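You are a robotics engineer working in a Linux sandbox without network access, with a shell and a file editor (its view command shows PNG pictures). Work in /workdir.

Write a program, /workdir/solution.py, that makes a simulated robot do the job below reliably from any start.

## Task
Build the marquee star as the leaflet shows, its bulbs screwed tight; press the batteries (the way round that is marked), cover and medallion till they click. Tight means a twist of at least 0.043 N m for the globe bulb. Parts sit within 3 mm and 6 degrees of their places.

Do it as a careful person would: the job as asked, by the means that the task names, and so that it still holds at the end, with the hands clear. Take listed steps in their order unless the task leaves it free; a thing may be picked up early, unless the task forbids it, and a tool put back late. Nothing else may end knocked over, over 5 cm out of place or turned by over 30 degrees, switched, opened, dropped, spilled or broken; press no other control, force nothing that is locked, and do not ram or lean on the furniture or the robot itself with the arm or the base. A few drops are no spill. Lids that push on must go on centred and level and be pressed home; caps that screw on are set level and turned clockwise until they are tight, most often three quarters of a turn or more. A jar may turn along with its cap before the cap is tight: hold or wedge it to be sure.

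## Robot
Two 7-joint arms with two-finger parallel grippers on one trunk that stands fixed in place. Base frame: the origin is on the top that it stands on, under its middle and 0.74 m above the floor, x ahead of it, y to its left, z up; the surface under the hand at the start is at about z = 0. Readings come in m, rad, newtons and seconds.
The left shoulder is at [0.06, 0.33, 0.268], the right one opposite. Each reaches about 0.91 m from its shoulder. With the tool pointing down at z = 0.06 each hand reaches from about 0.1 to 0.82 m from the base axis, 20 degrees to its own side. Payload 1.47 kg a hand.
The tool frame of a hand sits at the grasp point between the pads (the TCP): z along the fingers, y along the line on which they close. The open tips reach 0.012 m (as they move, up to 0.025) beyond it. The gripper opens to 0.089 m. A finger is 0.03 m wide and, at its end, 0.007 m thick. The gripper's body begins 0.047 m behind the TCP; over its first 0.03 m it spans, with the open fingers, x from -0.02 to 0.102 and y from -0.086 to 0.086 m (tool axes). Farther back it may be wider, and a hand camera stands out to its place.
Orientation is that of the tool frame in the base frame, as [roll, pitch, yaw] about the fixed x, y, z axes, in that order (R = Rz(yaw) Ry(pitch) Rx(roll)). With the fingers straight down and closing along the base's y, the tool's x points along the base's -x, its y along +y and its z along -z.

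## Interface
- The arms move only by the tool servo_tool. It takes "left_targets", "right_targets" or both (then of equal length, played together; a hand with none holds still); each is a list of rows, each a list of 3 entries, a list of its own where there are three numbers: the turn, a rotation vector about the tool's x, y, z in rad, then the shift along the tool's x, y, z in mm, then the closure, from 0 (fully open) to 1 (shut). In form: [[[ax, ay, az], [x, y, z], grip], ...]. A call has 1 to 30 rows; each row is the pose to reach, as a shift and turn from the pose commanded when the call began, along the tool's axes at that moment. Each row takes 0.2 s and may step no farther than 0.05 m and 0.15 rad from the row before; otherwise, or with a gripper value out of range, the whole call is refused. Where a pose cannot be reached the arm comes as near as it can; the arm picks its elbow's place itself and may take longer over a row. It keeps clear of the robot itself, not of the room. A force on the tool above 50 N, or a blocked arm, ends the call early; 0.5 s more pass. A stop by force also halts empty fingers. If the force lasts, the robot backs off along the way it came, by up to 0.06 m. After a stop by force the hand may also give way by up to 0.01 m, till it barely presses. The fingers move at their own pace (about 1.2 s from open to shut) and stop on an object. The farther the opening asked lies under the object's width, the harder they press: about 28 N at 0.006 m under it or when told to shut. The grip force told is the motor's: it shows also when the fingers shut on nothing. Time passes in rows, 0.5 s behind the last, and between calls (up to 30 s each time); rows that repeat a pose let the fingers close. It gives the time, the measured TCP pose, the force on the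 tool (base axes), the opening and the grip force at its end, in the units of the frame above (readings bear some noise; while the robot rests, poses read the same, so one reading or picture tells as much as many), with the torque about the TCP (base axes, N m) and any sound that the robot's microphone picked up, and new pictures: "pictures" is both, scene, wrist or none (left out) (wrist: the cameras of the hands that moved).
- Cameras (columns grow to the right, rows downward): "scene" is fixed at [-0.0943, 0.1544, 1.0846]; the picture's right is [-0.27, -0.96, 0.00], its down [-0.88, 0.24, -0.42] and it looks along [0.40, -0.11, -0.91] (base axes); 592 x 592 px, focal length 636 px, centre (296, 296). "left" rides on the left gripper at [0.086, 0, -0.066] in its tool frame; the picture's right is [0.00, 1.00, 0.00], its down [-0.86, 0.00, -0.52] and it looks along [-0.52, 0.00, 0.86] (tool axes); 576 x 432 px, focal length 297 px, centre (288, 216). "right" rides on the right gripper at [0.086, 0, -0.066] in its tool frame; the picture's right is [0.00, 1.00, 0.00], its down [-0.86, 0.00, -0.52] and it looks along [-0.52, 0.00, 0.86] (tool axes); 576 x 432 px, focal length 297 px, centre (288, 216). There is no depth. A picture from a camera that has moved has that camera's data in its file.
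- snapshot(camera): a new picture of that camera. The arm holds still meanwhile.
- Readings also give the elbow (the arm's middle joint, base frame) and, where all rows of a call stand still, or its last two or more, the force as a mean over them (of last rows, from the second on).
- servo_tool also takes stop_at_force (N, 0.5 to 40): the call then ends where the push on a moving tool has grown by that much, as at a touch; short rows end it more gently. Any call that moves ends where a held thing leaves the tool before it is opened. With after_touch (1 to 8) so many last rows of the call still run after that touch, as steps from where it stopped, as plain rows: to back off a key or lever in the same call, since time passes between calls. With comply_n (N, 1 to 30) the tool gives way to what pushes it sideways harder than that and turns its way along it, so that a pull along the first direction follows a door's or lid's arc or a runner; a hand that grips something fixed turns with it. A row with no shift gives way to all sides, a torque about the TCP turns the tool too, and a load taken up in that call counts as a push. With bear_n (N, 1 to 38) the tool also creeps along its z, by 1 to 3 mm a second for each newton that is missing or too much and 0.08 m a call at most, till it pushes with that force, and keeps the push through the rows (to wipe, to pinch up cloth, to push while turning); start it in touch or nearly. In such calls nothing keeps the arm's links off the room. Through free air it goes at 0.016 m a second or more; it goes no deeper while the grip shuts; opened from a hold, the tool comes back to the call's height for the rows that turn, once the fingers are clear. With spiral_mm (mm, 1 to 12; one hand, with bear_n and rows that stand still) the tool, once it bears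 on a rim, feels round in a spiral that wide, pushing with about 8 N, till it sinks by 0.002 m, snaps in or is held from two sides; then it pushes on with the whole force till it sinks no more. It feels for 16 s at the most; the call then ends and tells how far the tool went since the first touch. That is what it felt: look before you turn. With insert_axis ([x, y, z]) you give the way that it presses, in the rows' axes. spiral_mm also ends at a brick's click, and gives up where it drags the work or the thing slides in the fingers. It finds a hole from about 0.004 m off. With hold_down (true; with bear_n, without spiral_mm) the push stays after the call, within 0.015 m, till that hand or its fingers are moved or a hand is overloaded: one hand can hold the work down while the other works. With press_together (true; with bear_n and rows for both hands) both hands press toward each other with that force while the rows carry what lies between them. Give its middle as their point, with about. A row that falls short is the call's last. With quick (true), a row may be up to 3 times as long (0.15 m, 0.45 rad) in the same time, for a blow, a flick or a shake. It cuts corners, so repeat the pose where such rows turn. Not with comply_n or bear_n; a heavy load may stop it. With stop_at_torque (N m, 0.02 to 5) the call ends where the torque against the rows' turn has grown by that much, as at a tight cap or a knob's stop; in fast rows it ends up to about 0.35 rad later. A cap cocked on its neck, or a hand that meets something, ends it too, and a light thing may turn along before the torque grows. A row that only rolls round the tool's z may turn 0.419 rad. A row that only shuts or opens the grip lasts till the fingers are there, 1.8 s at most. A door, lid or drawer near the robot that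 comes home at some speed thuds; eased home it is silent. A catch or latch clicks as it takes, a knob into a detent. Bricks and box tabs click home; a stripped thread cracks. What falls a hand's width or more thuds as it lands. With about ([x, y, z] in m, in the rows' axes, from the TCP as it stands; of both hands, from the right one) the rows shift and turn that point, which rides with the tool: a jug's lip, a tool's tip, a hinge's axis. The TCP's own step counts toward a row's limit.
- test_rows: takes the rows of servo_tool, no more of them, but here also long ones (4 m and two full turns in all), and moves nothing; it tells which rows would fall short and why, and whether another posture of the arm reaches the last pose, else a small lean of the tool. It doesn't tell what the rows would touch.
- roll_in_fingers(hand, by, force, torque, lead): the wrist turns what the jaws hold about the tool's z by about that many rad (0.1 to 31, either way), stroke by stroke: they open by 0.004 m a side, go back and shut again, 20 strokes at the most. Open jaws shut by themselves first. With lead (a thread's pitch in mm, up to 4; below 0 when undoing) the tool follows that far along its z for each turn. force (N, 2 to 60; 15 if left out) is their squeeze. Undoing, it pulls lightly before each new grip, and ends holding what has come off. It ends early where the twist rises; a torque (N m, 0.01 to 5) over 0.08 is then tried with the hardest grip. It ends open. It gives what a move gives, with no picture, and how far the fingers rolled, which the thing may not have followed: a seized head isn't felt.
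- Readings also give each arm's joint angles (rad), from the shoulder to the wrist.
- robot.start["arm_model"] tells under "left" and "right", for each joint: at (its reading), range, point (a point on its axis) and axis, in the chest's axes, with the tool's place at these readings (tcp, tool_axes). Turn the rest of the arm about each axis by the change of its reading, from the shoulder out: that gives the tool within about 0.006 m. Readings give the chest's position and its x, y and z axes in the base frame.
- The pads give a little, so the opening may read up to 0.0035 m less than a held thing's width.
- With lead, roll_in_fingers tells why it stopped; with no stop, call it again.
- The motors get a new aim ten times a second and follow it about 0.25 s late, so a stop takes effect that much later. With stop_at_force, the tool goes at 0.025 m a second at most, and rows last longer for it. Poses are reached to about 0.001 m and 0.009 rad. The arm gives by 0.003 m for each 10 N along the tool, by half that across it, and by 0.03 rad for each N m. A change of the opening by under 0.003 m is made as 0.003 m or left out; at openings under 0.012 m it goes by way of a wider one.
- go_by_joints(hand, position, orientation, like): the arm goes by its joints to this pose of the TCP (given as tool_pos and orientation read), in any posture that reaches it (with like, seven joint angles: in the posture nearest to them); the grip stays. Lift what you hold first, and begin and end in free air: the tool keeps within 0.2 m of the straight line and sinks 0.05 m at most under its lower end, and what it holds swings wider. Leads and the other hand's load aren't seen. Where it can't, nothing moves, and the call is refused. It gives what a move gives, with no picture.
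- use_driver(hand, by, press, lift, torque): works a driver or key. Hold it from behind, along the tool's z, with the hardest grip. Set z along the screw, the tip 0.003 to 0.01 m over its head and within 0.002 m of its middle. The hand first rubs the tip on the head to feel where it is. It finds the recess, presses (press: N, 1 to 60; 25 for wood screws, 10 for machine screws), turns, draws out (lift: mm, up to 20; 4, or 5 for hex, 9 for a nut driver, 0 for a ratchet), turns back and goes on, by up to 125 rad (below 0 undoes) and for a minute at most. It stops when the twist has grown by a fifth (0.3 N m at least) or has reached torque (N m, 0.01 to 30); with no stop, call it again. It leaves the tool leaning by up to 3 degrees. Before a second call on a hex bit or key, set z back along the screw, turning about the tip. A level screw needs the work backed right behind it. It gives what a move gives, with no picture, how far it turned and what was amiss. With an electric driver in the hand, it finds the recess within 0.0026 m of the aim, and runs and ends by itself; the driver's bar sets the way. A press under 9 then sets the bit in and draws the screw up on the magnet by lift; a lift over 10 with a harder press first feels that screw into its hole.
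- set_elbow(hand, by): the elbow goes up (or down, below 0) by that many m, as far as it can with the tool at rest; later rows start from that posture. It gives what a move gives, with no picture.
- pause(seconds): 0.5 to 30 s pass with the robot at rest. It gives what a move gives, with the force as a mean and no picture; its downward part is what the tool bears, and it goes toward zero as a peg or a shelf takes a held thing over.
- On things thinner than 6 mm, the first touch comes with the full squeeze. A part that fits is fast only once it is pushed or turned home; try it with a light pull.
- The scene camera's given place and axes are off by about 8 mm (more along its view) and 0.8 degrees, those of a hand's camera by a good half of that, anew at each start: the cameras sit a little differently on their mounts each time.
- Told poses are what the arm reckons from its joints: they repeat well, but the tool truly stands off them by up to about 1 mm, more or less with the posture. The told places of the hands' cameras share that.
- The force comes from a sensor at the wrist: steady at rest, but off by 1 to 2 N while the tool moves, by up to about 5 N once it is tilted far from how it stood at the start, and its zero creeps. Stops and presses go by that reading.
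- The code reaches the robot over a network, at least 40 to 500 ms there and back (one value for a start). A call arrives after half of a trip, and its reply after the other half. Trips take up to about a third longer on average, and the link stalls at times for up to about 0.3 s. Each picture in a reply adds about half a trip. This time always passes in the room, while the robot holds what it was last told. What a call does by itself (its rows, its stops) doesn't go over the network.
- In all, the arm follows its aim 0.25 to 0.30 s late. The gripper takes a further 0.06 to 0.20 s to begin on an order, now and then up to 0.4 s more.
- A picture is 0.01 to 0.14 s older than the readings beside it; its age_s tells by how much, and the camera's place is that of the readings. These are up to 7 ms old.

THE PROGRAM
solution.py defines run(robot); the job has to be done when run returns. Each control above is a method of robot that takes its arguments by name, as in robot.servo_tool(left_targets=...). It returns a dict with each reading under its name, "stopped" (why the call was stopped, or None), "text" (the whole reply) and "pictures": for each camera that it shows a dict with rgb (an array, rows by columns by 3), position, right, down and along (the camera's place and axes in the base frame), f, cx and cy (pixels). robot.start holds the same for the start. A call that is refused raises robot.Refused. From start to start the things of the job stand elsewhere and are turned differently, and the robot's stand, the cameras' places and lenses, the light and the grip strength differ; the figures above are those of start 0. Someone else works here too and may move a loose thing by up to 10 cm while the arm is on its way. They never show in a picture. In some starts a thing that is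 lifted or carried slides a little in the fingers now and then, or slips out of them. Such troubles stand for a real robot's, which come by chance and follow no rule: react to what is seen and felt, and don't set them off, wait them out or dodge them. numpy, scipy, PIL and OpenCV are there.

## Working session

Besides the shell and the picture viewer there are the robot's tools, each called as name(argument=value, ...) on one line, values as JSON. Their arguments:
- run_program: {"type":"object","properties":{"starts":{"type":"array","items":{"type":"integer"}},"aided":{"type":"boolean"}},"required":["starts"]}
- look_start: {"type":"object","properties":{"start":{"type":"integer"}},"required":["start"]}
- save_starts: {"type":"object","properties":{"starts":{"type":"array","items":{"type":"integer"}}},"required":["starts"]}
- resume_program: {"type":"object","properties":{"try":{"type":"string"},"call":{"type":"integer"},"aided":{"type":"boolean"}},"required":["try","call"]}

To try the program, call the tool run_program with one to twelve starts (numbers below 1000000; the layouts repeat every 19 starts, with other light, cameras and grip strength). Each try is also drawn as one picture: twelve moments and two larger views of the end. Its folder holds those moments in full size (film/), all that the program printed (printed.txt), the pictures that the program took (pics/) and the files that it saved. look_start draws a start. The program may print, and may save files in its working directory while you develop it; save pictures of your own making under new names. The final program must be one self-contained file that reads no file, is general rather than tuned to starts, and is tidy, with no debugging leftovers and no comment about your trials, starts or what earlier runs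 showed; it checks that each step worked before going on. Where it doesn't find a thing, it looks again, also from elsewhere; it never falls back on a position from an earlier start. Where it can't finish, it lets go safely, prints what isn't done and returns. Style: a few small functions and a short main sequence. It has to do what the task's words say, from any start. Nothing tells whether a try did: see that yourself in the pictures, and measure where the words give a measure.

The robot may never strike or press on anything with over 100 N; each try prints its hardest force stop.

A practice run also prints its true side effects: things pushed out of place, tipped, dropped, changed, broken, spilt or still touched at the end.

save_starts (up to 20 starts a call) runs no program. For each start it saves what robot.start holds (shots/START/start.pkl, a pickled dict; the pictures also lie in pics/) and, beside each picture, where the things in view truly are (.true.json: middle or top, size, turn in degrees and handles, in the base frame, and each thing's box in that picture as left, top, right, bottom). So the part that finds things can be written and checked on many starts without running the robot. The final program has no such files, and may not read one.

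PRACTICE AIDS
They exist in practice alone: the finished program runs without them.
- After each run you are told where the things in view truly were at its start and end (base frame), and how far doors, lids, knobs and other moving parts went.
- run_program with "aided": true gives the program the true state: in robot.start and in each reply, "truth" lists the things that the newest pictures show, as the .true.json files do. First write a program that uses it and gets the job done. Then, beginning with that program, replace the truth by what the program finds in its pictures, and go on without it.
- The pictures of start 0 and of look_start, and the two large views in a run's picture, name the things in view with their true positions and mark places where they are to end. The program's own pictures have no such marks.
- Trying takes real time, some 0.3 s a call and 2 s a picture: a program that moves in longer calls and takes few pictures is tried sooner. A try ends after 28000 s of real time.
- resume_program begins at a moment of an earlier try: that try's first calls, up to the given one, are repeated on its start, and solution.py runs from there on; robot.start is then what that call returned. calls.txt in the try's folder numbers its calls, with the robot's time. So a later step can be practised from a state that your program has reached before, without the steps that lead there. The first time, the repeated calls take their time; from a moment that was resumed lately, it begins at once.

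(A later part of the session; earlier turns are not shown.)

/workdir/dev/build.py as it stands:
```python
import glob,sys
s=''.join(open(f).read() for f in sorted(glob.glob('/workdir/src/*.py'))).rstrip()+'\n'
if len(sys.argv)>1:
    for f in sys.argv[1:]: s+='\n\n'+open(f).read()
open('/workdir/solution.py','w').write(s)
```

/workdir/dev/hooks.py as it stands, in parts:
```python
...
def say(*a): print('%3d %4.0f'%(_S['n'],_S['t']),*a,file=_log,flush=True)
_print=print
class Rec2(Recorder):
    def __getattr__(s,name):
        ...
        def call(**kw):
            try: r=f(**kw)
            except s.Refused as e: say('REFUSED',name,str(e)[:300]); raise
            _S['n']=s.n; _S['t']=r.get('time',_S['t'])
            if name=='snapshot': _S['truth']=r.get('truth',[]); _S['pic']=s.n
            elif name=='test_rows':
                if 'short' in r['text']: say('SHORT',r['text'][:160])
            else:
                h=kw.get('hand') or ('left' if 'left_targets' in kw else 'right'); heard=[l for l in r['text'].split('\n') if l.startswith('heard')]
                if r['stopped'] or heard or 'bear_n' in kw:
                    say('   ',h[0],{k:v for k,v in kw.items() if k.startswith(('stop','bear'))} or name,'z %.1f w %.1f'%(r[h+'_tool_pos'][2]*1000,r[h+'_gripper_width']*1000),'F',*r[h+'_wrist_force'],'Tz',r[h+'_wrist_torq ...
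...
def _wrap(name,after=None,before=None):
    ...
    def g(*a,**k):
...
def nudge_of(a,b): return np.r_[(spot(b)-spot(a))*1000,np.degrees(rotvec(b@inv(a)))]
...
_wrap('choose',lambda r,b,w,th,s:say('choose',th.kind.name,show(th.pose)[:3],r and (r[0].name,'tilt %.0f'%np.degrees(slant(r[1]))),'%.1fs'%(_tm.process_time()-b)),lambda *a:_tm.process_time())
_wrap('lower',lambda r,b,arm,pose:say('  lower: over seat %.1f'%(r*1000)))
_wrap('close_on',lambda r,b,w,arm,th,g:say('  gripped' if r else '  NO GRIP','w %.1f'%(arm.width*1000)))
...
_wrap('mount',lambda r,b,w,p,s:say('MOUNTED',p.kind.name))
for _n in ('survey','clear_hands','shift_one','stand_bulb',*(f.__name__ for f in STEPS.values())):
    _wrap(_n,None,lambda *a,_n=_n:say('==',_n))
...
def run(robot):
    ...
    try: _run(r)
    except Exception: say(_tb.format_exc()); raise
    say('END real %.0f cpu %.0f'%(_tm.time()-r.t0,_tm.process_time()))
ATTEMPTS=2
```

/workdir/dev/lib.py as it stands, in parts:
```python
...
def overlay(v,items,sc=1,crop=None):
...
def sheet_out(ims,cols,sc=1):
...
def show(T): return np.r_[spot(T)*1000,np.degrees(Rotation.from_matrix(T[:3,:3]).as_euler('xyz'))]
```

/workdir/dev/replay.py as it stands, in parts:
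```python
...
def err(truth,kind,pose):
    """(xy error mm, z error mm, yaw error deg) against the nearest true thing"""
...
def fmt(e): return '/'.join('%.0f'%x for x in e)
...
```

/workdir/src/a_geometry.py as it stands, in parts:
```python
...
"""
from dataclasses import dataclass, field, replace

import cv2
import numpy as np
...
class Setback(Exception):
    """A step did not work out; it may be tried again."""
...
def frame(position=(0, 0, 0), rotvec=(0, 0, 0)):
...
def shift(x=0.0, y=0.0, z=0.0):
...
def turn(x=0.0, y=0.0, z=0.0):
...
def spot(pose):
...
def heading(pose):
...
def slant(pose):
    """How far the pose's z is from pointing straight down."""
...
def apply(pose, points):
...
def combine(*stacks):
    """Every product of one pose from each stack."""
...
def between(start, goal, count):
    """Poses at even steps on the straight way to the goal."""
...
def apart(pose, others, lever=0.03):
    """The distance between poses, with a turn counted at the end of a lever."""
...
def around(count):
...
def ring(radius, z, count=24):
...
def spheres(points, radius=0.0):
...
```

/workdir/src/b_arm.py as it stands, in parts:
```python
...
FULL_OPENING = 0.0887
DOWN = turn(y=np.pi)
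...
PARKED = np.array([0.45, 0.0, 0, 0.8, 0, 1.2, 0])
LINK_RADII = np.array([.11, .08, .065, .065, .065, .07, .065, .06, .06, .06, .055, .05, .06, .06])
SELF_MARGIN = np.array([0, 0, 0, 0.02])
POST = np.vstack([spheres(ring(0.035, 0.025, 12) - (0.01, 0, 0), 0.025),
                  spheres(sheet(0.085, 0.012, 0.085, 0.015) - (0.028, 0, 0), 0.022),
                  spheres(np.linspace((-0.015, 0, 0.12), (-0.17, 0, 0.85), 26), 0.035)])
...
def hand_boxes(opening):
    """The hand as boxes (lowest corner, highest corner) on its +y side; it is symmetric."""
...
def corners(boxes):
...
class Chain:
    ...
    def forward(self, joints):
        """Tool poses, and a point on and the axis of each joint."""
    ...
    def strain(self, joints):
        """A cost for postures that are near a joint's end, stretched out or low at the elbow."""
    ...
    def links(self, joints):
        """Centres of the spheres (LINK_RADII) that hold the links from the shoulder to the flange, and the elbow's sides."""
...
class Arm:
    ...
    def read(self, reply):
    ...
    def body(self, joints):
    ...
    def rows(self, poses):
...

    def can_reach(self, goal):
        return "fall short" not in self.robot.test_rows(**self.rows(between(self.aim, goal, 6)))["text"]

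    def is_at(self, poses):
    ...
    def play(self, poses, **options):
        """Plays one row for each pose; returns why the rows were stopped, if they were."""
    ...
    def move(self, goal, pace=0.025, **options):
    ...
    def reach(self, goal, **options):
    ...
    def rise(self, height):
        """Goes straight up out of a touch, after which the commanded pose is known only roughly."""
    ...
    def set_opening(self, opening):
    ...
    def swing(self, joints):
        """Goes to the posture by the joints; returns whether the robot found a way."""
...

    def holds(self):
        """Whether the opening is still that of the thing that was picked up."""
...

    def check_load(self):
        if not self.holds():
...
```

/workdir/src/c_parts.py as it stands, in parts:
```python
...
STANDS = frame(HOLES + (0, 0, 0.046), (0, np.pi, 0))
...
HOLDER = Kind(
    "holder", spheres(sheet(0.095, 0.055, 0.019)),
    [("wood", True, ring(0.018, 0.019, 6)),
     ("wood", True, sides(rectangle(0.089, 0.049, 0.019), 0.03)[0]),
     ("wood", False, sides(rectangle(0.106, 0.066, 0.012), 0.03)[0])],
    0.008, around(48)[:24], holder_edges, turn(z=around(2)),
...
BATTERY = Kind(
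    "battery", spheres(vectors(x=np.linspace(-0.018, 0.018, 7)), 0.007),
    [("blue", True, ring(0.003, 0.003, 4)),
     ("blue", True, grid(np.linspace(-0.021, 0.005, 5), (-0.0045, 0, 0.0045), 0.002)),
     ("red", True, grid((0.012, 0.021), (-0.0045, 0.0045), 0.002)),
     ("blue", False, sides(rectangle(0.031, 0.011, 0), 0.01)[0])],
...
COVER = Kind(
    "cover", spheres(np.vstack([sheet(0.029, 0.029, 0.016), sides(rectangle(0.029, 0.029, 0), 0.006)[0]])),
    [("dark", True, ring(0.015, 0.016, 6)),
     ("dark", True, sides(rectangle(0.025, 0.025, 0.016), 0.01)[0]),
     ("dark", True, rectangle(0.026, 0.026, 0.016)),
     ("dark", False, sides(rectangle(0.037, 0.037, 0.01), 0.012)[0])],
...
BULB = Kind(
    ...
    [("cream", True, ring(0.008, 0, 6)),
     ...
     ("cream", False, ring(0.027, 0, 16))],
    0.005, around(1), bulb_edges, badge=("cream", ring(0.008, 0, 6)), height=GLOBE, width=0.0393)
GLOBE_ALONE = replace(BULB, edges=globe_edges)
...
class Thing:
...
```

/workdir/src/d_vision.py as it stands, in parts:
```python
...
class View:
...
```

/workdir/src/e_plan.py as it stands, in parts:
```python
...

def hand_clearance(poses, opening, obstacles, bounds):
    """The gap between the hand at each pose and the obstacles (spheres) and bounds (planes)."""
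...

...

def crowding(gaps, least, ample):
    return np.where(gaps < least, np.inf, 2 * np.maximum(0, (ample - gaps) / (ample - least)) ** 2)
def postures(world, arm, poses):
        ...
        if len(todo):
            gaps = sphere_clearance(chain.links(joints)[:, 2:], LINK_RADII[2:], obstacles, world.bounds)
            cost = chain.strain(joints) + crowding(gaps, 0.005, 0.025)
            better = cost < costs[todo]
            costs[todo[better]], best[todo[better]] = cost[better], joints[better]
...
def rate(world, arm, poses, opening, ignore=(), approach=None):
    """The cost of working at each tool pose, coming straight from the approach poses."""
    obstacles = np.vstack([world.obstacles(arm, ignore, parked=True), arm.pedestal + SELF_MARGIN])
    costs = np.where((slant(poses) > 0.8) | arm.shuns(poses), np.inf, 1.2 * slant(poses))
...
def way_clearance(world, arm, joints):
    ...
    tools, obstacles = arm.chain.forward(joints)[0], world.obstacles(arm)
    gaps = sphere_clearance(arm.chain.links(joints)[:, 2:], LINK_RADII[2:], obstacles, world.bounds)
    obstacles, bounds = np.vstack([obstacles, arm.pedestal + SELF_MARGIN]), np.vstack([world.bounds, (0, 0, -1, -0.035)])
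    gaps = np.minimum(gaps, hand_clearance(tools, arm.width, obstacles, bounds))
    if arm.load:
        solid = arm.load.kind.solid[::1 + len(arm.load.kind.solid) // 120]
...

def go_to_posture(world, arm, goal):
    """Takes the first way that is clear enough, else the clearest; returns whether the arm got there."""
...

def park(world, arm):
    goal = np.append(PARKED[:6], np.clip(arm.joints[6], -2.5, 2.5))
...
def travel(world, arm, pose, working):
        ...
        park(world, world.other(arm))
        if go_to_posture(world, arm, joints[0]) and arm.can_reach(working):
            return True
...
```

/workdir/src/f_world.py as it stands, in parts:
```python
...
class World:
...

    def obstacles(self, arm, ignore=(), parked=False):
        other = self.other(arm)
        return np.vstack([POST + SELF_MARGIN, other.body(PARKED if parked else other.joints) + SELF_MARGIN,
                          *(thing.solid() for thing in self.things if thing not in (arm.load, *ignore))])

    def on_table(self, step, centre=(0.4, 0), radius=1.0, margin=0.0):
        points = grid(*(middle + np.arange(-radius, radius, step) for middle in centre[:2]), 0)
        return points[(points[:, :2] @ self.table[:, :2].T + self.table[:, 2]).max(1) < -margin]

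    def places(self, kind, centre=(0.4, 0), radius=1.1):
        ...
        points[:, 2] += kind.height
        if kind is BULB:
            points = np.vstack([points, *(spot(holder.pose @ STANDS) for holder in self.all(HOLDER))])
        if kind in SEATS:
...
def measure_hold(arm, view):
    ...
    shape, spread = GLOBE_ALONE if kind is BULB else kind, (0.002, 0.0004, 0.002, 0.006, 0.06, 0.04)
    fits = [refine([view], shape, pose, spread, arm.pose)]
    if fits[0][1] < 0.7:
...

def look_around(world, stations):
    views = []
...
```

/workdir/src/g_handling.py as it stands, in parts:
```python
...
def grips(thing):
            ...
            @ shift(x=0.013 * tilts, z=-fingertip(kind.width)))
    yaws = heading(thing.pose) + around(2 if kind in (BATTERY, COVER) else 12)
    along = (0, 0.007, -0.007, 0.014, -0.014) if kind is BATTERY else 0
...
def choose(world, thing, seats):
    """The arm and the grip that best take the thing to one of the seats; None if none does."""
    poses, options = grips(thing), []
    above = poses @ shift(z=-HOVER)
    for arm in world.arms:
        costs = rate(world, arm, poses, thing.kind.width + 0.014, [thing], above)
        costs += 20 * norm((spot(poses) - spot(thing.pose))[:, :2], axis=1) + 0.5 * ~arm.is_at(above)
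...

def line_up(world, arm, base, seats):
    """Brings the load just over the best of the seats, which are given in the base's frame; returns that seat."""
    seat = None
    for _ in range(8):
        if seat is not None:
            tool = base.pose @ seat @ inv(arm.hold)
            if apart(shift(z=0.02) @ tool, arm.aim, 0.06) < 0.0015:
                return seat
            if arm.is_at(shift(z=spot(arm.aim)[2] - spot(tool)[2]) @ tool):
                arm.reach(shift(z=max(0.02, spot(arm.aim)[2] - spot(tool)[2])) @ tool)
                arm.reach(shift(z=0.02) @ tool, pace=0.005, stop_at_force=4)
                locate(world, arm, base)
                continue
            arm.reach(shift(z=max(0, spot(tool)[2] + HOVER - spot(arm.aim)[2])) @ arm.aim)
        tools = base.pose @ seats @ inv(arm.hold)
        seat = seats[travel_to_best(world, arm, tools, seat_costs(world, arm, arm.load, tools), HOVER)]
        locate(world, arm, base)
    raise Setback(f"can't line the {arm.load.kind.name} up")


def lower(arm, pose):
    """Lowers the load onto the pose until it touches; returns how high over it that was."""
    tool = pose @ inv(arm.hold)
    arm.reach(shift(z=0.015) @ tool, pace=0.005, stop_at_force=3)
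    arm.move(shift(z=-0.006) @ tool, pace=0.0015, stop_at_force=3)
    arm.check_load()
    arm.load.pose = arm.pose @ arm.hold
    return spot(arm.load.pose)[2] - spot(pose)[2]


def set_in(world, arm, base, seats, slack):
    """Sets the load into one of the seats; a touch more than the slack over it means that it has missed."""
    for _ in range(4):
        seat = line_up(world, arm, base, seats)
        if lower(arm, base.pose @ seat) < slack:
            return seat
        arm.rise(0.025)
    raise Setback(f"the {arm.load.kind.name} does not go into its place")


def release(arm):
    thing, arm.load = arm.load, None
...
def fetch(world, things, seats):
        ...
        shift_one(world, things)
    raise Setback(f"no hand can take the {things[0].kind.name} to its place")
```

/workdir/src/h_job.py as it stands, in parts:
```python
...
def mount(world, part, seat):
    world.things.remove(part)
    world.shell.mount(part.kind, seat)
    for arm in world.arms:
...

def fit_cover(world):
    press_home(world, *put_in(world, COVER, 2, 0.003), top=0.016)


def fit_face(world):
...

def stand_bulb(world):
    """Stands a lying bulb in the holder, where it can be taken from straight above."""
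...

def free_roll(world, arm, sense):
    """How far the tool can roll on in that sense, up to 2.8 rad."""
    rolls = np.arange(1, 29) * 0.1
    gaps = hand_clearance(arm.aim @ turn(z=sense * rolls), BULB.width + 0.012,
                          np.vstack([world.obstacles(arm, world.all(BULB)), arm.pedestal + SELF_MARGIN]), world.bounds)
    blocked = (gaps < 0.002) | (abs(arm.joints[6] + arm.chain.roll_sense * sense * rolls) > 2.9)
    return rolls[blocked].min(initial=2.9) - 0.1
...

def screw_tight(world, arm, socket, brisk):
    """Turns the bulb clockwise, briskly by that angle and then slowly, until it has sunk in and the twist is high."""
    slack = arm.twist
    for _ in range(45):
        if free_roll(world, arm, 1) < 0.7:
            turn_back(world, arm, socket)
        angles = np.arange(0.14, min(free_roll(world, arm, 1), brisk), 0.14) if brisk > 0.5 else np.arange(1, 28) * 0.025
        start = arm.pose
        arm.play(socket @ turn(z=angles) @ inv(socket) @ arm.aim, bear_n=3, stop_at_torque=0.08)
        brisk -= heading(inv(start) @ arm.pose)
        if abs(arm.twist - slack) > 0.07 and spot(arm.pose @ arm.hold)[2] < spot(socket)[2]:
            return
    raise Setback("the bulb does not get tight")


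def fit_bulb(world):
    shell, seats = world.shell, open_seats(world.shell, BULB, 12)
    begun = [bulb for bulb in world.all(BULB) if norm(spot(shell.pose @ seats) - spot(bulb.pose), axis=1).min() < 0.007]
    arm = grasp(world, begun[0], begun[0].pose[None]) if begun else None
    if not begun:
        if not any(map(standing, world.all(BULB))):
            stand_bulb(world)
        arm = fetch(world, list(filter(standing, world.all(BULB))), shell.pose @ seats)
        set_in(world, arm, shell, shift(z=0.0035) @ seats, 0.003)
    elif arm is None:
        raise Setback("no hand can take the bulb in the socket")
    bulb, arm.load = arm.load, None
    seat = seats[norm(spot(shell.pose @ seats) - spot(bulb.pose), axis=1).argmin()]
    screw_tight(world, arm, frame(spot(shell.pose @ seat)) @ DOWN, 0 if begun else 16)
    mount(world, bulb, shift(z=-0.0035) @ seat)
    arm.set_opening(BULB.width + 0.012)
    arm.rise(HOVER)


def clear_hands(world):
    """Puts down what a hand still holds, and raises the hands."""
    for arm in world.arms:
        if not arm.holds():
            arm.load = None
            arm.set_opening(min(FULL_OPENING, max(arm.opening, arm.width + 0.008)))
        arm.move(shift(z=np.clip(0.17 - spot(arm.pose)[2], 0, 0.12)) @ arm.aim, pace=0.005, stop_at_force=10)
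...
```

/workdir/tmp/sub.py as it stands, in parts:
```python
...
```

```bash
cd /workdir && cat > tmp/e1.py <<'E'
exec(open('/workdir/tmp/sub.py').read())
# ---- soft margin round the robot's own parts
sub('src/b_arm.py','SELF_MARGIN = np.array([0, 0, 0, 0.02])\n','')
between_('src/e_plan.py','def hand_clearance','def crowding','''def roomy(distances, obstacles):
    """Gaps to obstacles (centre, radius, margin); what lies within a margin counts only in part."""
    gaps = distances - obstacles[:, 3:4]
    return np.maximum(gaps - obstacles[:, 4:], 0.28 * gaps).min(initial=0.03)


def hand_clearance(poses, opening, obstacles, bounds):
    """The gap between the hand at each pose and the obstacles and bounds (planes)."""
    boxes = hand_boxes(opening)
    gaps = (bounds[:, 3] - apply(poses, corners(boxes).reshape(-1, 3)) @ bounds[:, :3].T).min((1, 2), initial=0.03)
    middles, halves = boxes.mean(1), (boxes[:, 1] - boxes[:, 0]) / 2
    for index, back in enumerate(inv(poses)):
        local = apply(back, obstacles[:, :3])
        local[:, 1] = abs(local[:, 1])
        near = (abs(local - (0.03, 0, -0.06)).max(1) - obstacles[:, 3] < 0.14)
        outside = norm(np.maximum(abs(local[near, None] - middles) - halves, 0), axis=2)
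        gaps[index] = min(gaps[index], roomy(outside, obstacles[near]))
    return gaps


def sphere_clearance(centres, radii, obstacles, bounds):
    """The gap between each set of spheres and the obstacles and bounds."""
    gaps = (bounds[:, 3] - centres @ bounds[:, :3].T - np.outer(radii, norm(bounds[:, :3], axis=1))).min((1, 2))
    tall = obstacles[obstacles[:, 2] + obstacles[:, 3] > (centres[..., 2] - radii).min() - 0.05]
    return np.minimum(gaps, [roomy(cdist(tall[:, :3], group) - radii, tall) for group in centres])


def link_clearance(arm, joints, obstacles, bounds):
    return sphere_clearance(arm.chain.links(joints)[:, 4:], LINK_RADII[4:], obstacles, bounds)


''')
sub('src/e_plan.py','''            gaps = sphere_clearance(chain.links(joints)[:, 2:], LINK_RADII[2:], obstacles, world.bounds)
            cost = chain.strain(joints) + crowding(gaps, 0.005, 0.025)
''','''            cost = chain.strain(joints) + crowding(link_clearance(arm, joints, obstacles, world.bounds), 0.005, 0.025)
''')
sub('src/e_plan.py','obstacles = np.vstack([world.obstacles(arm, ignore, parked=True), arm.pedestal + SELF_MARGIN])','obstacles = world.obstacles(arm, ignore, parked=True)')
sub('src/e_plan.py','''    gaps = sphere_clearance(arm.chain.links(joints)[:, 2:], LINK_RADII[2:], obstacles, world.bounds)
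    obstacles, bounds = np.vstack([obstacles, arm.pedestal + SELF_MARGIN]), np.vstack([world.bounds, (0, 0, -1, -0.035)])
    gaps = np.minimum(gaps, hand_clearance(tools, arm.width, obstacles, bounds))
''','''    bounds = np.vstack([world.bounds, (0, 0, -1, -0.035)])
    gaps = np.minimum(link_clearance(arm, joints, obstacles, world.bounds), hand_clearance(tools, arm.width, obstacles, bounds))
''')
between_('src/e_plan.py','def go_to_posture','def park','''def clear_routes(world, arm, goal):
    """The routes that are amply clear as they come, then those that are barely clear, the clearest first."""
    ample, narrow = min(0.018, way_clearance(world, arm, np.array([arm.joints, goal])).min() - 0.002), []
    for route in routes(arm, goal):
        way = np.vstack([np.linspace(a, b, int(abs(b - a).max() / 0.07) + 3) for a, b in zip(route, route[1:])])
        gap = way_clearance(world, arm, way).min()
        if gap >= ample:
            yield route
        elif gap >= 0.004:
            narrow.append((gap, route))
    yield from (route for _, route in sorted(narrow, key=lambda entry: -entry[0]))


def go_to_posture(world, arm, goal):
    """Follows a clear route, or ever higher ones where the robot refuses; returns whether the arm got there."""
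    for refusals in range(6):
        found = list(islice(clear_routes(world, arm, goal), 2 * refusals + 1))
        if not found:
            return False
        way = [joints for start, end in zip(found[-1], found[-1][1:]) for joints in legs(arm, start, end)]
        if all(arm.swing(joints) or refusals > 2 and arm.trace(joints) for joints in way):
            return True
    return False


''')
sub('src/a_geometry.py','from dataclasses import dataclass, field, replace\n','from dataclasses import dataclass, field, replace\nfrom itertools import islice\n')
between_('src/f_world.py','    def obstacles','    def on_table','''    def obstacles(self, arm, ignore=(), parked=False):
        """Spheres to keep clear of, each with a margin: the robot won't go close to itself."""
        other = self.other(arm)
        robot = np.vstack([POST, arm.pedestal, other.body(PARKED if parked else other.joints)])
        things = [spheres(thing.solid()) for thing in self.things if thing not in (arm.load, *ignore)]
        return np.vstack([spheres(robot, 0.02), *things])

''')
sub('src/b_arm.py','''    def can_reach(self, goal):
        return "fall short" not in self.robot.test_rows(**self.rows(between(self.aim, goal, 6)))["text"]
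''','''    def can_follow(self, poses):
        return "fall short" not in self.robot.test_rows(**self.rows(poses))["text"]
''')
sub('src/e_plan.py','arm.can_reach(working)','arm.can_follow(between(arm.aim, working, 6))')
sub('src/b_arm.py','''    def holds(self):''','''    def trace(self, joints):
        """Takes the tool in rows along the way to the posture; returns whether that could be done."""
        way = self.chain.forward(np.linspace(self.joints, joints, 91)[1:])[0]
        if not self.can_follow(way[2::3]):
            return False
        if any(self.play(rows, stop_at_force=8) for rows in np.split(way, 3)):
            raise Setback(f"the {self.name} arm was stopped: {self.reply['stopped']}")
        return True

    def holds(self):''')
# ---- the load in the fingers
between_('src/f_world.py','    fits = [refine([view], shape, pose, spread, arm.pose)]','    if kind is BULB:\n        near','''    pose, support = refine([view], shape, pose, spread, arm.pose)
    if support < 0.8:
        spread = np.array([0.003, 0.0005, 0.004, 0.03, 0.08, 0.08]) * ((1, 1, 1, 0, 0, 0) if kind is BULB else 1)
        starts = nudged(arm.pose @ arm.hold, arm.pose, np.random.default_rng(0).normal(size=(40, 6)) * spread)
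        fits = [refine([view], shape, start, spread, arm.pose, (12, 8, 5, 3, 2, 2)) for start in starts]
        slid, better = max(fits, key=lambda fit: fit[1] - 20 * apart(pose, fit[0]))
        if better > support + 0.1:
            pose, support, arm.gripped = slid, better, inv(arm.pose) @ slid
    if support < 0.35:
        raise Setback(f"can't make out the {kind.name} in the fingers")
''')
sub('src/c_parts.py','bulb_edges, badge=("cream", ring(0.008, 0, 6)), height','bulb_edges, height')
sub('src/f_world.py','''def look_around''','''def inspect(world, thing):
    """Takes a close, slanting look at the thing with the nearer hand, or else with the other."""
    near, far = sorted(world.arms, key=lambda arm: abs(norm(spot(thing.pose) - arm.chain.shoulder) - 0.5))
    for arm in (near, far):
        with suppress(Setback):
            vantage(world, arm, spot(thing.pose), 0.08, heading(thing.pose))
            return locate(world, arm, thing)
    raise Setback(f"can't get a look at the {thing.kind.name}")


def look_around''')
sub('src/a_geometry.py','from dataclasses import','from contextlib import suppress\nfrom dataclasses import')
# ---- placing
between_('src/g_handling.py','def line_up','def release','''def line_up(world, arm, base, seats):
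    """Brings the load just over the best of the seats, which are given in the base's frame; returns that seat.

    The load may hide the base there; then the hand looks at the base from aside once.
    """
    located = False
    for _ in range(6):
        tools = base.pose @ seats @ inv(arm.hold)
        costs = seat_costs(world, arm, arm.load, tools) + 0.5 * ~arm.is_at(shift(z=HOVER) @ tools)
        seat = seats[travel_to_best(world, arm, tools, costs, HOVER)]
        if not recognise(world, base, world.look(arm)) and not located:
            locate(world, arm, base)
        located, tool = True, base.pose @ seat @ inv(arm.hold)
        if arm.is_at(shift(z=HOVER) @ tool):
            arm.reach(shift(z=HOVER) @ tool)
            arm.reach(shift(z=0.02) @ tool, pace=0.005, stop_at_force=4)
            recognise(world, base, world.look(arm))
            if apart(tool, base.pose @ seat @ inv(arm.hold), 0.06) < 0.006:
                return seat
            arm.reach(shift(z=HOVER) @ tool)
    raise Setback(f"can't line the {arm.load.kind.name} up")


def lower(arm, pose):
    """Lowers the load onto the pose until it touches; returns how high over it that was."""
    tool = pose @ inv(arm.hold) @ inv(arm.pose) @ arm.aim
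    if not arm.move(shift(z=0.015) @ tool, pace=0.005, stop_at_force=3):
        arm.move(shift(z=-0.007) @ tool, pace=0.0015, stop_at_force=3)
    arm.check_load()
    arm.load.pose = arm.pose @ arm.hold
    return spot(arm.load.pose)[2] - spot(pose)[2]


def set_in(world, arm, base, seats, slack):
    """Sets the load into one of the seats; a touch more than the slack over it, or none, means that it has missed."""
    for _ in range(5):
        seat = line_up(world, arm, base, seats)
        height = lower(arm, base.pose @ seat)
        if -0.0055 < height < slack:
            return seat
        arm.rise(HOVER - height)
    raise Setback(f"the {arm.load.kind.name} does not go into its place")


''')
between_('src/g_handling.py','    for _ in range(4):\n        for thing in things:','    raise Setback(f"no hand can take the {things[0].kind.name} to','''    for attempt in range(5):
        for thing in things:
            arm = grasp(world, thing, seats)
            if arm:
                lift(arm)
                return arm
        if attempt:
            shift_one(world, things)
        else:
            for thing in things:
                inspect(world, thing)
''')
# ---- job
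sub('src/h_job.py','''def fit_cover(world):
''','''def fit_cover(world):
    for cover in world.all(COVER):
        inspect(world, cover)
''')
between_('src/h_job.py','def stand_bulb','def free_roll','''def stand_bulb(world, arm=None):
    """Stands the bulb in the arm's hand, or else a lying one, in the holder, where it can be taken from straight above."""
    if not world.all(HOLDER):
        raise Setback("can't find the holder")
    holder = world.all(HOLDER)[0]
    taken = world.taken(BULB, arm and arm.load)
    stands = combine(STANDS[cdist(spot(holder.pose @ STANDS), taken).min(1) > 0.044], turn(z=around(12)))
    arm = arm or fetch(world, world.all(BULB), holder.pose @ stands)
    set_in(world, arm, holder, stands, 0.003)
    release(arm)


''')
sub('src/h_job.py','''    gaps = hand_clearance(arm.aim @ turn(z=sense * rolls), BULB.width + 0.012,
                          np.vstack([world.obstacles(arm, world.all(BULB)), arm.pedestal + SELF_MARGIN]), world.bounds)
    blocked = (gaps < 0.002)''','''    gaps = hand_clearance(arm.aim @ turn(z=sense * rolls), BULB.width + 0.012, world.obstacles(arm), world.bounds)
    blocked = (gaps < 0.0055)''')
between_('src/h_job.py','def screw_tight','STEPS =','''def screw_tight(world, arm, socket, brisk):
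    """Turns the bulb clockwise, briskly by that angle and then bit by bit, until it has sunk in and the twist is high."""
    slack = arm.twist
    for _ in range(200):
        if free_roll(world, arm, 1) < 0.3:
            turn_back(world, arm, socket)
        angles = np.arange(0.14, min(free_roll(world, arm, 1), brisk), 0.14) if brisk > 0.3 else np.array([0.07, 0.14])
        start, guard = arm.pose, {"stop_at_torque": 0.1} if brisk > 0.3 else {}
        stopped = arm.play(socket @ turn(z=angles) @ inv(socket) @ arm.aim, bear_n=3, **guard)
        brisk = 0 if stopped else brisk - heading(inv(start) @ arm.pose)
        if arm.twist - slack > 0.075:
            if spot(arm.pose @ arm.hold)[2] > spot(socket)[2]:
                break
            return
    raise Setback("the bulb does not screw in tight")


def fit_bulb(world):
    shell, seats = world.shell, open_seats(world.shell, BULB, 12)
    begun = [bulb for bulb in world.all(BULB) if norm(spot(shell.pose @ seats) - spot(bulb.pose), axis=1).min() < 0.014]
    arm = grasp(world, begun[0], begun[0].pose[None]) if begun else None
    if not begun:
        if not any(map(standing, world.all(BULB))):
            stand_bulb(world)
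        arm = fetch(world, list(filter(standing, world.all(BULB))), shell.pose @ seats)
        set_in(world, arm, shell, shift(z=0.0035) @ seats, 0.003)
    elif arm is None:
        raise Setback("no hand can take the bulb in the socket")
    bulb, arm.load = arm.load, None
    seat = seats[norm(spot(shell.pose @ seats) - spot(bulb.pose), axis=1).argmin()]
    world.things.remove(bulb)
    screw_tight(world, arm, frame(spot(shell.pose @ seat)) @ DOWN, 0 if begun else 17)
    mount(world, bulb, shift(z=-0.0035) @ seat)
    arm.set_opening(BULB.width + 0.012)
    arm.rise(HOVER)


def put_away(world, arm):
    """Puts the load down: a bulb in the holder, else on a free spot, or at the worst on what is below."""
    if arm.load.kind is BULB:
        with suppress(Setback):
            return stand_bulb(world, arm)
    with suppress(Setback):
        rests = turn(y=(1.97, 2.4)) if arm.load.kind is BULB else np.eye(4)
        return set_down(world, arm, free_spots(world, arm.load, rests))
    for _ in range(10):
        if not arm.holds() or arm.move(shift(z=-0.05) @ arm.aim, pace=0.003, stop_at_force=3):
            break
    release(arm)


def clear_hands(world):
    """Raises the hands and puts down what they still hold."""
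    for arm in world.arms:
        if not arm.holds():
            arm.load = None
            arm.set_opening(min(FULL_OPENING, max(arm.opening, 0.052 * (arm.width < 0.044), arm.width)))
        if spot(arm.pose)[2] < 0.16:
            arm.move(shift(z=0.17 - spot(arm.pose)[2]) @ arm.aim, pace=0.005, stop_at_force=10)
        if arm.load:
            put_away(world, arm)


''')
sub('src/h_job.py','''    world.things.remove(part)
    world.shell.mount''','''    world.things = [thing for thing in world.things if thing is not part]
    world.shell.mount''')
sub('src/h_job.py','''    clear_hands(world)
    print("Not done''','''    with suppress(Setback, robot.Refused):
        clear_hands(world)
    print("Not done''')
E
python tmp/e1.py && grep -n "SELF_MARGIN\|can_reach" src/*.py dev/*.py tmp/t8.py; cat tmp/t8.py
```

```text
exec(open('/workdir/tmp/t4.py').read().split("if __name__")[0])
for run in sys.argv[1:]:
    r,w,views,s=prep(run); views+=[w.look(a) for a in w.arms for _ in range(3) if r.k<len(r.shots) and r.shots[r.k][1]==a.name]
    ok=find_parts(w,views); print(s,ok)
    print('    ',' '.join(th.kind.name[-7:][:4]+' '+fmt(err(r.truth,th.kind,th.pose)) for th in w.things[2:]))
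    o=[]
    for th in w.things:
        t=time.time(); k=th.kind
        if k not in SEATS: continue
        seats=w.shell.pose@open_seats(w.shell,k,{BATTERY:1,COVER:2,FACE:5,BULB:12,MEDALLION:20}[k])
        if k is BULB and slant(th.pose)>.4: seats=w.all(HOLDER)[0].pose@combine(STANDS,turn(z=around(12)))
        c=choose(w,th,seats); tag=''
        if c is None: c=choose(w,th,free_spots(w,th)); tag='ASIDE'
        o.append('%s %s%s %.0fs'%(k.name[:4],tag,c and c[0].name[0]+'%.0f'%np.degrees(slant(grips(th)[c[1]])),time.time()-t))
    print('    ',', '.join(o))
```

```bash
cd /workdir && cat > tmp/e2.py <<'E'
exec(open('/workdir/tmp/sub.py').read())
between_('src/h_job.py','def put_away','STEPS =','''def put_away(world, arm):
    """Puts the load down: a bulb in the holder, else on a free spot, or at the worst on what is below."""
    kind = arm.load.kind
    with suppress(Setback):
        if kind is BULB:
            stand_bulb(world, arm)
    with suppress(Setback):
        if arm.holds():
            set_down(world, arm, free_spots(world, arm.load, turn(y=(1.97, 2.4)) if kind is BULB else np.eye(4)))
    for _ in range(10):
        if arm.holds() and arm.move(shift(z=-0.05) @ arm.aim, pace=0.003, stop_at_force=3):
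            release(arm)


def clear_hands(world):
    """Raises the hands and puts down what they still hold."""
    for arm in world.arms:
        if not arm.holds():
            arm.load = None
            arm.set_opening(arm.opening or arm.width + 0.012)
        if spot(arm.pose)[2] < 0.16:
            arm.move(shift(z=0.17 - spot(arm.pose)[2]) @ arm.aim, pace=0.005, stop_at_force=10)
        if arm.load:
            put_away(world, arm)


''')
between_('src/b_arm.py','    def holds(self):','    def check_load','''    def holds(self):
        """Whether the thing that was picked up is still between the fingers."""
        return self.load is not None and self.width > 0.004

''')
sub('src/h_job.py','np.arange(0.14, min(free_roll(world, arm, 1), brisk), 0.14) if brisk > 0.3 else np.array([0.07, 0.14])','np.arange(0.14, max(0.15, min(free_roll(world, arm, 1), brisk)), 0.14)')
sub('dev/hooks.py',"    except Exception: say(_tb.format_exc()); raise\n","    except Exception: say('CRASH',_tb.format_exc()); _print('CRASH')\n")
sub('dev/hooks.py',"except s.Refused as e: say('REFUSED',name,str(e)[:300]); raise","""except s.Refused as e:
                x=''
                if name=='go_by_joints' and 'w' in _S:
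                    w=_S['w']; a=w.arms[kw['hand']=='right']; q=np.linspace(a.joints,kw['like'],15); ob=w.obstacles(a); T=a.chain.forward(q)[0]; rb=ob[ob[:,4]>0]*(1,1,1,1,0); th=ob[ob[:,4]==0]; nb=np.array([[0,0,-1,1.]])
                    x='%s load %s room %.0f %.0f self %.0f %.0f q %s -> %s'%(a.name,bool(a.load),1e3*link_clearance(a,q,th,w.bounds).min(),1e3*hand_clearance(T,a.width,th,w.bounds).min(),1e3*link_clearance(a,q,rb,nb).min(),1e3*hand_clearance(T,a.width,rb,nb).min(),a.joints,np.array(kw['like']))
                say('REFUSED',name,x or str(e)[:300]); raise""")
sub('dev/hooks.py',"_wrap('lower',lambda r,b,arm,pose:say('  lower: over seat %.1f'%(r*1000)))","_wrap('lower',lambda r,b,arm,pose:say('  lower: over seat %.1f'%(r*1000),'off',nudge_of(pose,arm.load.pose),'aim-pose',b),lambda arm,pose:nudge_of(arm.pose,arm.aim))\n_wrap('find_room',None,lambda w,v:_S.update(w=w))")
sub('dev/hooks.py',"if r['stopped'] or heard or 'bear_n' in kw:","if r['stopped'] or heard or 'bear_n' in kw and (len(kw[h+'_targets'])>1 or r[h+'_wrist_torque'][2]>0.045):")
sub('dev/hooks.py',"'shift_one','stand_bulb',","'shift_one','stand_bulb','inspect','put_away',")
sub('dev/hooks.py',"ATTEMPTS=2","ATTEMPTS=3")
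sub('tmp/t8.py',"free_spots(w,th))","free_spots(w,th,turn(y=(1.97,1.6)) if k is BULB else np.eye(4)))")
sub('tmp/t8.py',"slant(grips(th)[c[1]])","slant(c[1])")
sub('tmp/t8.py',"; print(s,ok)\n    print('    ',' '.join(th.kind.name[-7:][:4]+' '+fmt(err(r.truth,th.kind,th.pose)) for th in w.things[2:]))","")
sub('tmp/t8.py',"print('    ',', '.join(o))","print(s,ok,', '.join(o))")
sub('tmp/t8.py',"'%s %s%s %.0fs'%(k.name[:4],tag,c and c[0].name[0]+'%.0f'%np.degrees(slant(c[1])),time.time()-t)","'%s %s%s'%(k.name[:4],tag,c and c[0].name[0]+'%.0f'%np.degrees(slant(c[1])))")
E
python tmp/e2.py && python dev/build.py && cat tmp/t4.py | head -20; nproc; ls -d runs/009_start* | wc -l; ls -d runs/0[01]*_start* | sed 's/.*\///' | tr '\n' ' '
```

```text
exec(open('/workdir/dev/lib.py').read()); exec(open('/workdir/dev/replay.py').read())
travel=vantage=lambda *a,**k:None
_fe=fit_edges; last=[0]
def fit_edges(*a,**k):
    r=_fe(*a,**k); last[0]=r[1]; return r
def prep(run):
    r=Replay(run); w=World(r); r.world=w
    views=[w.look(a) for a in w.arms for _ in range(3)]
    find_room(w,views); find_shell(w,views); s=run[-7:]+' wall %.0f'%(w.bounds[1,3]*1000)+' leaf '+fmt(err(r.truth,LEAFLET,w.things[0].pose))
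    for a in reversed(w.arms):
        try: calibrate(w,a); s+=' cal %.2f '%last[0]+fmt(err(r.truth,SHELL,w.shell.pose))
        except Setback as e: s+=' CALFAIL %.2f'%last[0]
    return r,w,views,s
if __name__=='__main__':
  for run in sys.argv[1:]:
    r,w,views,s=prep(run); t=time.time()
    ok=find_parts(w,views); print(s,ok,'%.0fs'%(time.time()-t))
    print('    ',' '.join(th.kind.name[-7:][:4]+' '+fmt(err(r.truth,th.kind,th.pose)) for th in w.things[2:]))
2
10
002_start0 003_start3 004_start0 005_start0 006_start0 007_start0 008_start0 008_start1 008_start3 009_start0 009_start1 009_start12 009_start13 009_start2 009_start3 009_start4 009_start5 009_start6 009_start7 010_start0 011_start0 011_start2 011_start4 011_start6 012_start1 013_start0 013_start1 013_start2 013_start3 013_start4 013_start5 013_start6 013_start7 
```

```bash
cd /workdir && export OMP_NUM_THREADS=1 OPENBLAS_NUM_THREADS=1 && python - <<'E'
exec(open('/workdir/tmp/sub.py').read())
sub('tmp/t4.py',"views=[w.look(a) for a in w.arms for _ in range(3)]","views=far_views(r,w)")
sub('tmp/t4.py',"def prep(run):","""def far_views(r,w):
    o=[]
    while r.k<len(r.shots) and abs(r.shots[r.k][2]['pictures'][r.shots[r.k][1]]['position'][2]-0.5)<0.02: o.append(w.look(w.arms[r.shots[r.k][1]=='right']))
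    return o
def prep(run):""")
sub('tmp/t8.py',"views+=[w.look(a) for a in w.arms for _ in range(3) if r.k<len(r.shots) and r.shots[r.k][1]==a.name]","views+=far_views(r,w)")
E
(python tmp/t8.py runs/013_start{0,1,2,3} runs/009_start12 > tmp/o1.txt 2>&1 &  python tmp/t8.py runs/013_start{4,5,6,7} runs/009_start13 > tmp/o2.txt 2>&1; wait); cat tmp/o1.txt tmp/o2.txt | sed 's/wall.*cal [0-9.]* [-0-9/]* //' | cut -c1-220
```

```text
_start0 True face l0, batt r0, batt r0, cove l0, meda r0, bulb l30, bulb r30, bulb r41, bulb ASIDENone, bulb r30
_start1 True face r0, batt l40, batt l14, cove r29, meda r0, bulb ASIDEr0, bulb r0, bulb r30, bulb r30, bulb r30
_start2 True face l0, batt r0, batt r0, cove r0, meda l0, bulb ASIDEl14, bulb ASIDEr14, bulb r30, bulb l41, bulb ASIDEl0
_start3 True face r29, batt l0, batt l0, cove r14, meda l14, bulb l30, bulb l30, bulb r14, bulb ASIDEr14, bulb ASIDEr14
Traceback (most recent call last):
  File "/workdir/tmp/t8.py", line 3, in <module>
    r,w,views,s=prep(run); views+=far_views(r,w)
                ~~~~^^^^^
  File "<string>", line 13, in prep
  File "/workdir/src/f_world.py", line 173, in find_room
    green = share(views, "table", cells).reshape(len(y), len(x)) > 0.6
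            ~~~~~^^^^^^^^^^^^^^^^^^^^^^^
  File "/workdir/src/d_vision.py", line 109, in share
    strength, weight = np.swapaxes([view.probe(colour, points) for view in views], 0, 1)
                       ~~~~~~~~~~~^^^^^^^^^^^^^^^^^^^^^^^^^^^^^^^^^^^^^^^^^^^^^^^^^^^^^^
numpy.exceptions.AxisError: axis2: axis 1 is out of bounds for array of dimension 1
_start4 True face l14, batt r0, batt r0, cove l14, meda l29, bulb r30, bulb ASIDEr0, bulb ASIDEr0, bulb r30, bulb r41
_start5 True face l0, batt r0, batt r0, cove r14, meda l40, bulb l30, bulb l30, bulb r30, bulb l30, bulb r30
_start6 True face l0, batt l0, batt r0, cove r0, meda r0, bulb r30, bulb l30, bulb r36, bulb r36, bulb r30
_start7 True face l14, batt l0, batt l0, cove ASIDENone, meda r0, bulb r30, bulb r30, bulb ASIDEl0, bulb ASIDEr14, bulb l30
Traceback (most recent call last):
  File "/workdir/tmp/t8.py", line 3, in <module>
    r,w,views,s=prep(run); views+=far_views(r,w)
                ~~~~^^^^^
  File "<string>", line 13, in prep
  File "/workdir/src/f_world.py", line 173, in find_room
    green = share(views, "table", cells).reshape(len(y), len(x)) > 0.6
            ~~~~~^^^^^^^^^^^^^^^^^^^^^^^
  File "/workdir/src/d_vision.py", line 109, in share
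    strength, weight = np.swapaxes([view.probe(colour, points) for view in views], 0, 1)
                       ~~~~~~~~~~~^^^^^^^^^^^^^^^^^^^^^^^^^^^^^^^^^^^^^^^^^^^^^^^^^^^^^^
numpy.exceptions.AxisError: axis2: axis 1 is out of bounds for array of dimension 1
```

```bash
cd /workdir && export OMP_NUM_THREADS=1 OPENBLAS_NUM_THREADS=1 && cat > tmp/t15.py <<'E'
exec(open('/workdir/tmp/t4.py').read().split("if __name__")[0])
ims=[]
for run,kind,near in (('runs/013_start7',COVER,(0.098,0.056)),('runs/013_start0',BULB,None)):
    r,w,views,s=prep(run); find_parts(w,views)
    for th in w.all(kind):
        if kind is BULB and choose(w,th,free_spots(w,th,as_it_is(th))) is not None and th.pose[2,2]<0: continue
        print(run,show(th.pose),fmt(err(r.truth,kind,th.pose)),'shell',show(w.shell.pose))
        print(' as is',choose(w,th,free_spots(w,th,as_it_is(th))) is not None)
        for T in ([th.pose,th.pose@turn(z=np.pi/2)] if kind is COVER else [th.pose]):
            th.pose=T; P=grips(th)
            for a in w.arms:
                ob=w.obstacles(a,[th],True); g=hand_clearance(P,kind.width+.014,ob,w.bounds); c,_=postures(w,a,P); c2=rate(w,a,P,kind.width+.014,[th],P@shift(z=-HOVER))
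                k=np.argsort(-g)[:6]; print('  ',a.name,'gaps',g[k]*1000,'tilt',np.degrees(slant(P[k])),'post',c[k],'rate',c2[k])
        v=max(views,key=lambda v:v.probe('light',spot(th.pose)[None])[1][0]); ims.append(overlay(v,[(kind,th.pose)],2,500))
sheet_out(ims,len(ims))
E
python tmp/t15.py
```

```text
runs/013_start7 [ 96.9  55.5   0.    0.    0.  156.3] 1/0/0 shell [344.7 240.5   0.    0.    0.    3.1]
 as is False
   left gaps [ 0.9 -1.  -2.5 -3.1 -4.9 -5.9] tilt [40.1 28.6 28.6 40.1 14.3 14.3] post [0.2 0.  0.1 0.  0.  0. ] rate [inf inf inf inf inf inf]
   right gaps [ 0.9 -1.  -2.5 -3.1 -4.9 -5.9] tilt [40.1 28.6 28.6 40.1 14.3 14.3] post [0.1 0.1 0.1 0.1 0.  0. ] rate [inf inf inf inf inf inf]
   left gaps [ 6.8  5.2  1.9 -0.1 -0.1 -3.8] tilt [40.1 14.3 28.6 28.6  0.  14.3] post [inf inf 0.4 0.4 1.1 inf] rate [inf inf  3. inf inf inf]
   right gaps [ 6.8  5.2  1.9 -0.1 -0.1 -3.8] tilt [40.1 14.3 28.6 28.6  0.  14.3] post [0.2 0.  0.1 0.1 0.9 inf] rate [1.2 0.7 2.3 inf inf inf]
runs/013_start0 [ 388.7   29.2   17.8    0.    66.2 -153.6] 1/-0/-85/-1 shell [332.  170.1   0.    0.    0.    0.3]
 as is True
   left gaps [9.2 8.9 8.4 8.2 4.  3.8] tilt [ 0.   0.  14.3 14.3 14.3 14.3] post [0. 0. 0. 0. 0. 0.] rate [0.  0.  0.4 0.4 1.3 1.5]
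   right gaps [9.2 8.9 8.4 8.2 4.  3.8] tilt [ 0.   0.  14.3 14.3 14.3 14.3] post [0.  0.  0.  0.  0.1 0.1] rate [0.1 0.1 0.4 0.4 1.4 1.5]
```

View /workdir/tmp/m.png

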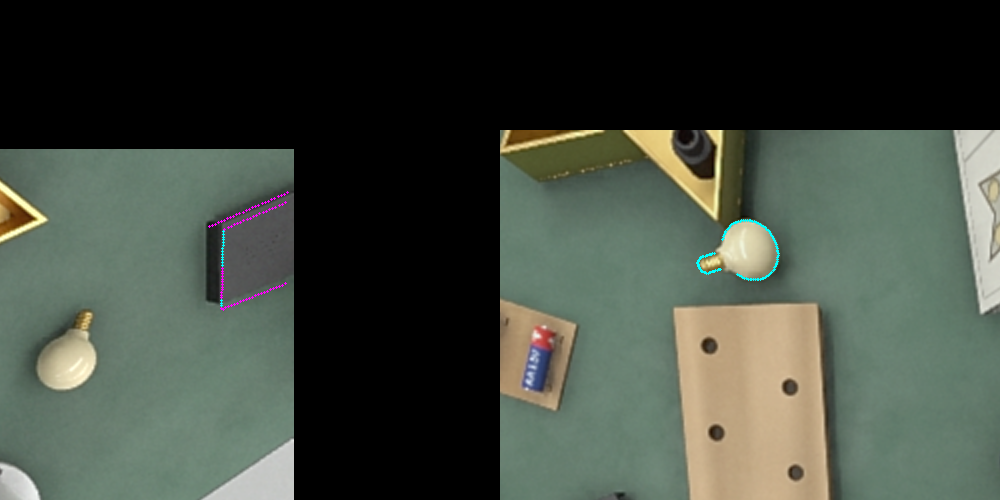

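```bash
cd /workdir && export OMP_NUM_THREADS=1 OPENBLAS_NUM_THREADS=1 && python - <<'E'
exec(open('/workdir/tmp/sub.py').read())
sub('src/g_handling.py',"around(2 if kind in (BATTERY, COVER) else 12)","around({BATTERY: 2, COVER: 4}.get(kind, 12))")
sub('src/g_handling.py',"""    poses, options = grips(thing), []
""","""    poses, options = grips(thing), []
    if thing.kind is COVER and spot(seats)[0, 2] > 0.005:  # in the shell there is room for fingers only at its skirts
        poses = poses[abs(poses[:, :3, 1] @ thing.pose[:3, 1]) > 0.5]
""")
E
python dev/build.py dev/hooks.py; python tmp/t8.py runs/013_start7 | sed 's/wall.*cal [0-9.]* [-0-9/]* //'
```

```text
_start7 True face l14, batt l0, batt l0, cove ASIDEr14, meda r0, bulb r30, bulb r30, bulb ASIDEl0, bulb ASIDEr14, bulb l30
```

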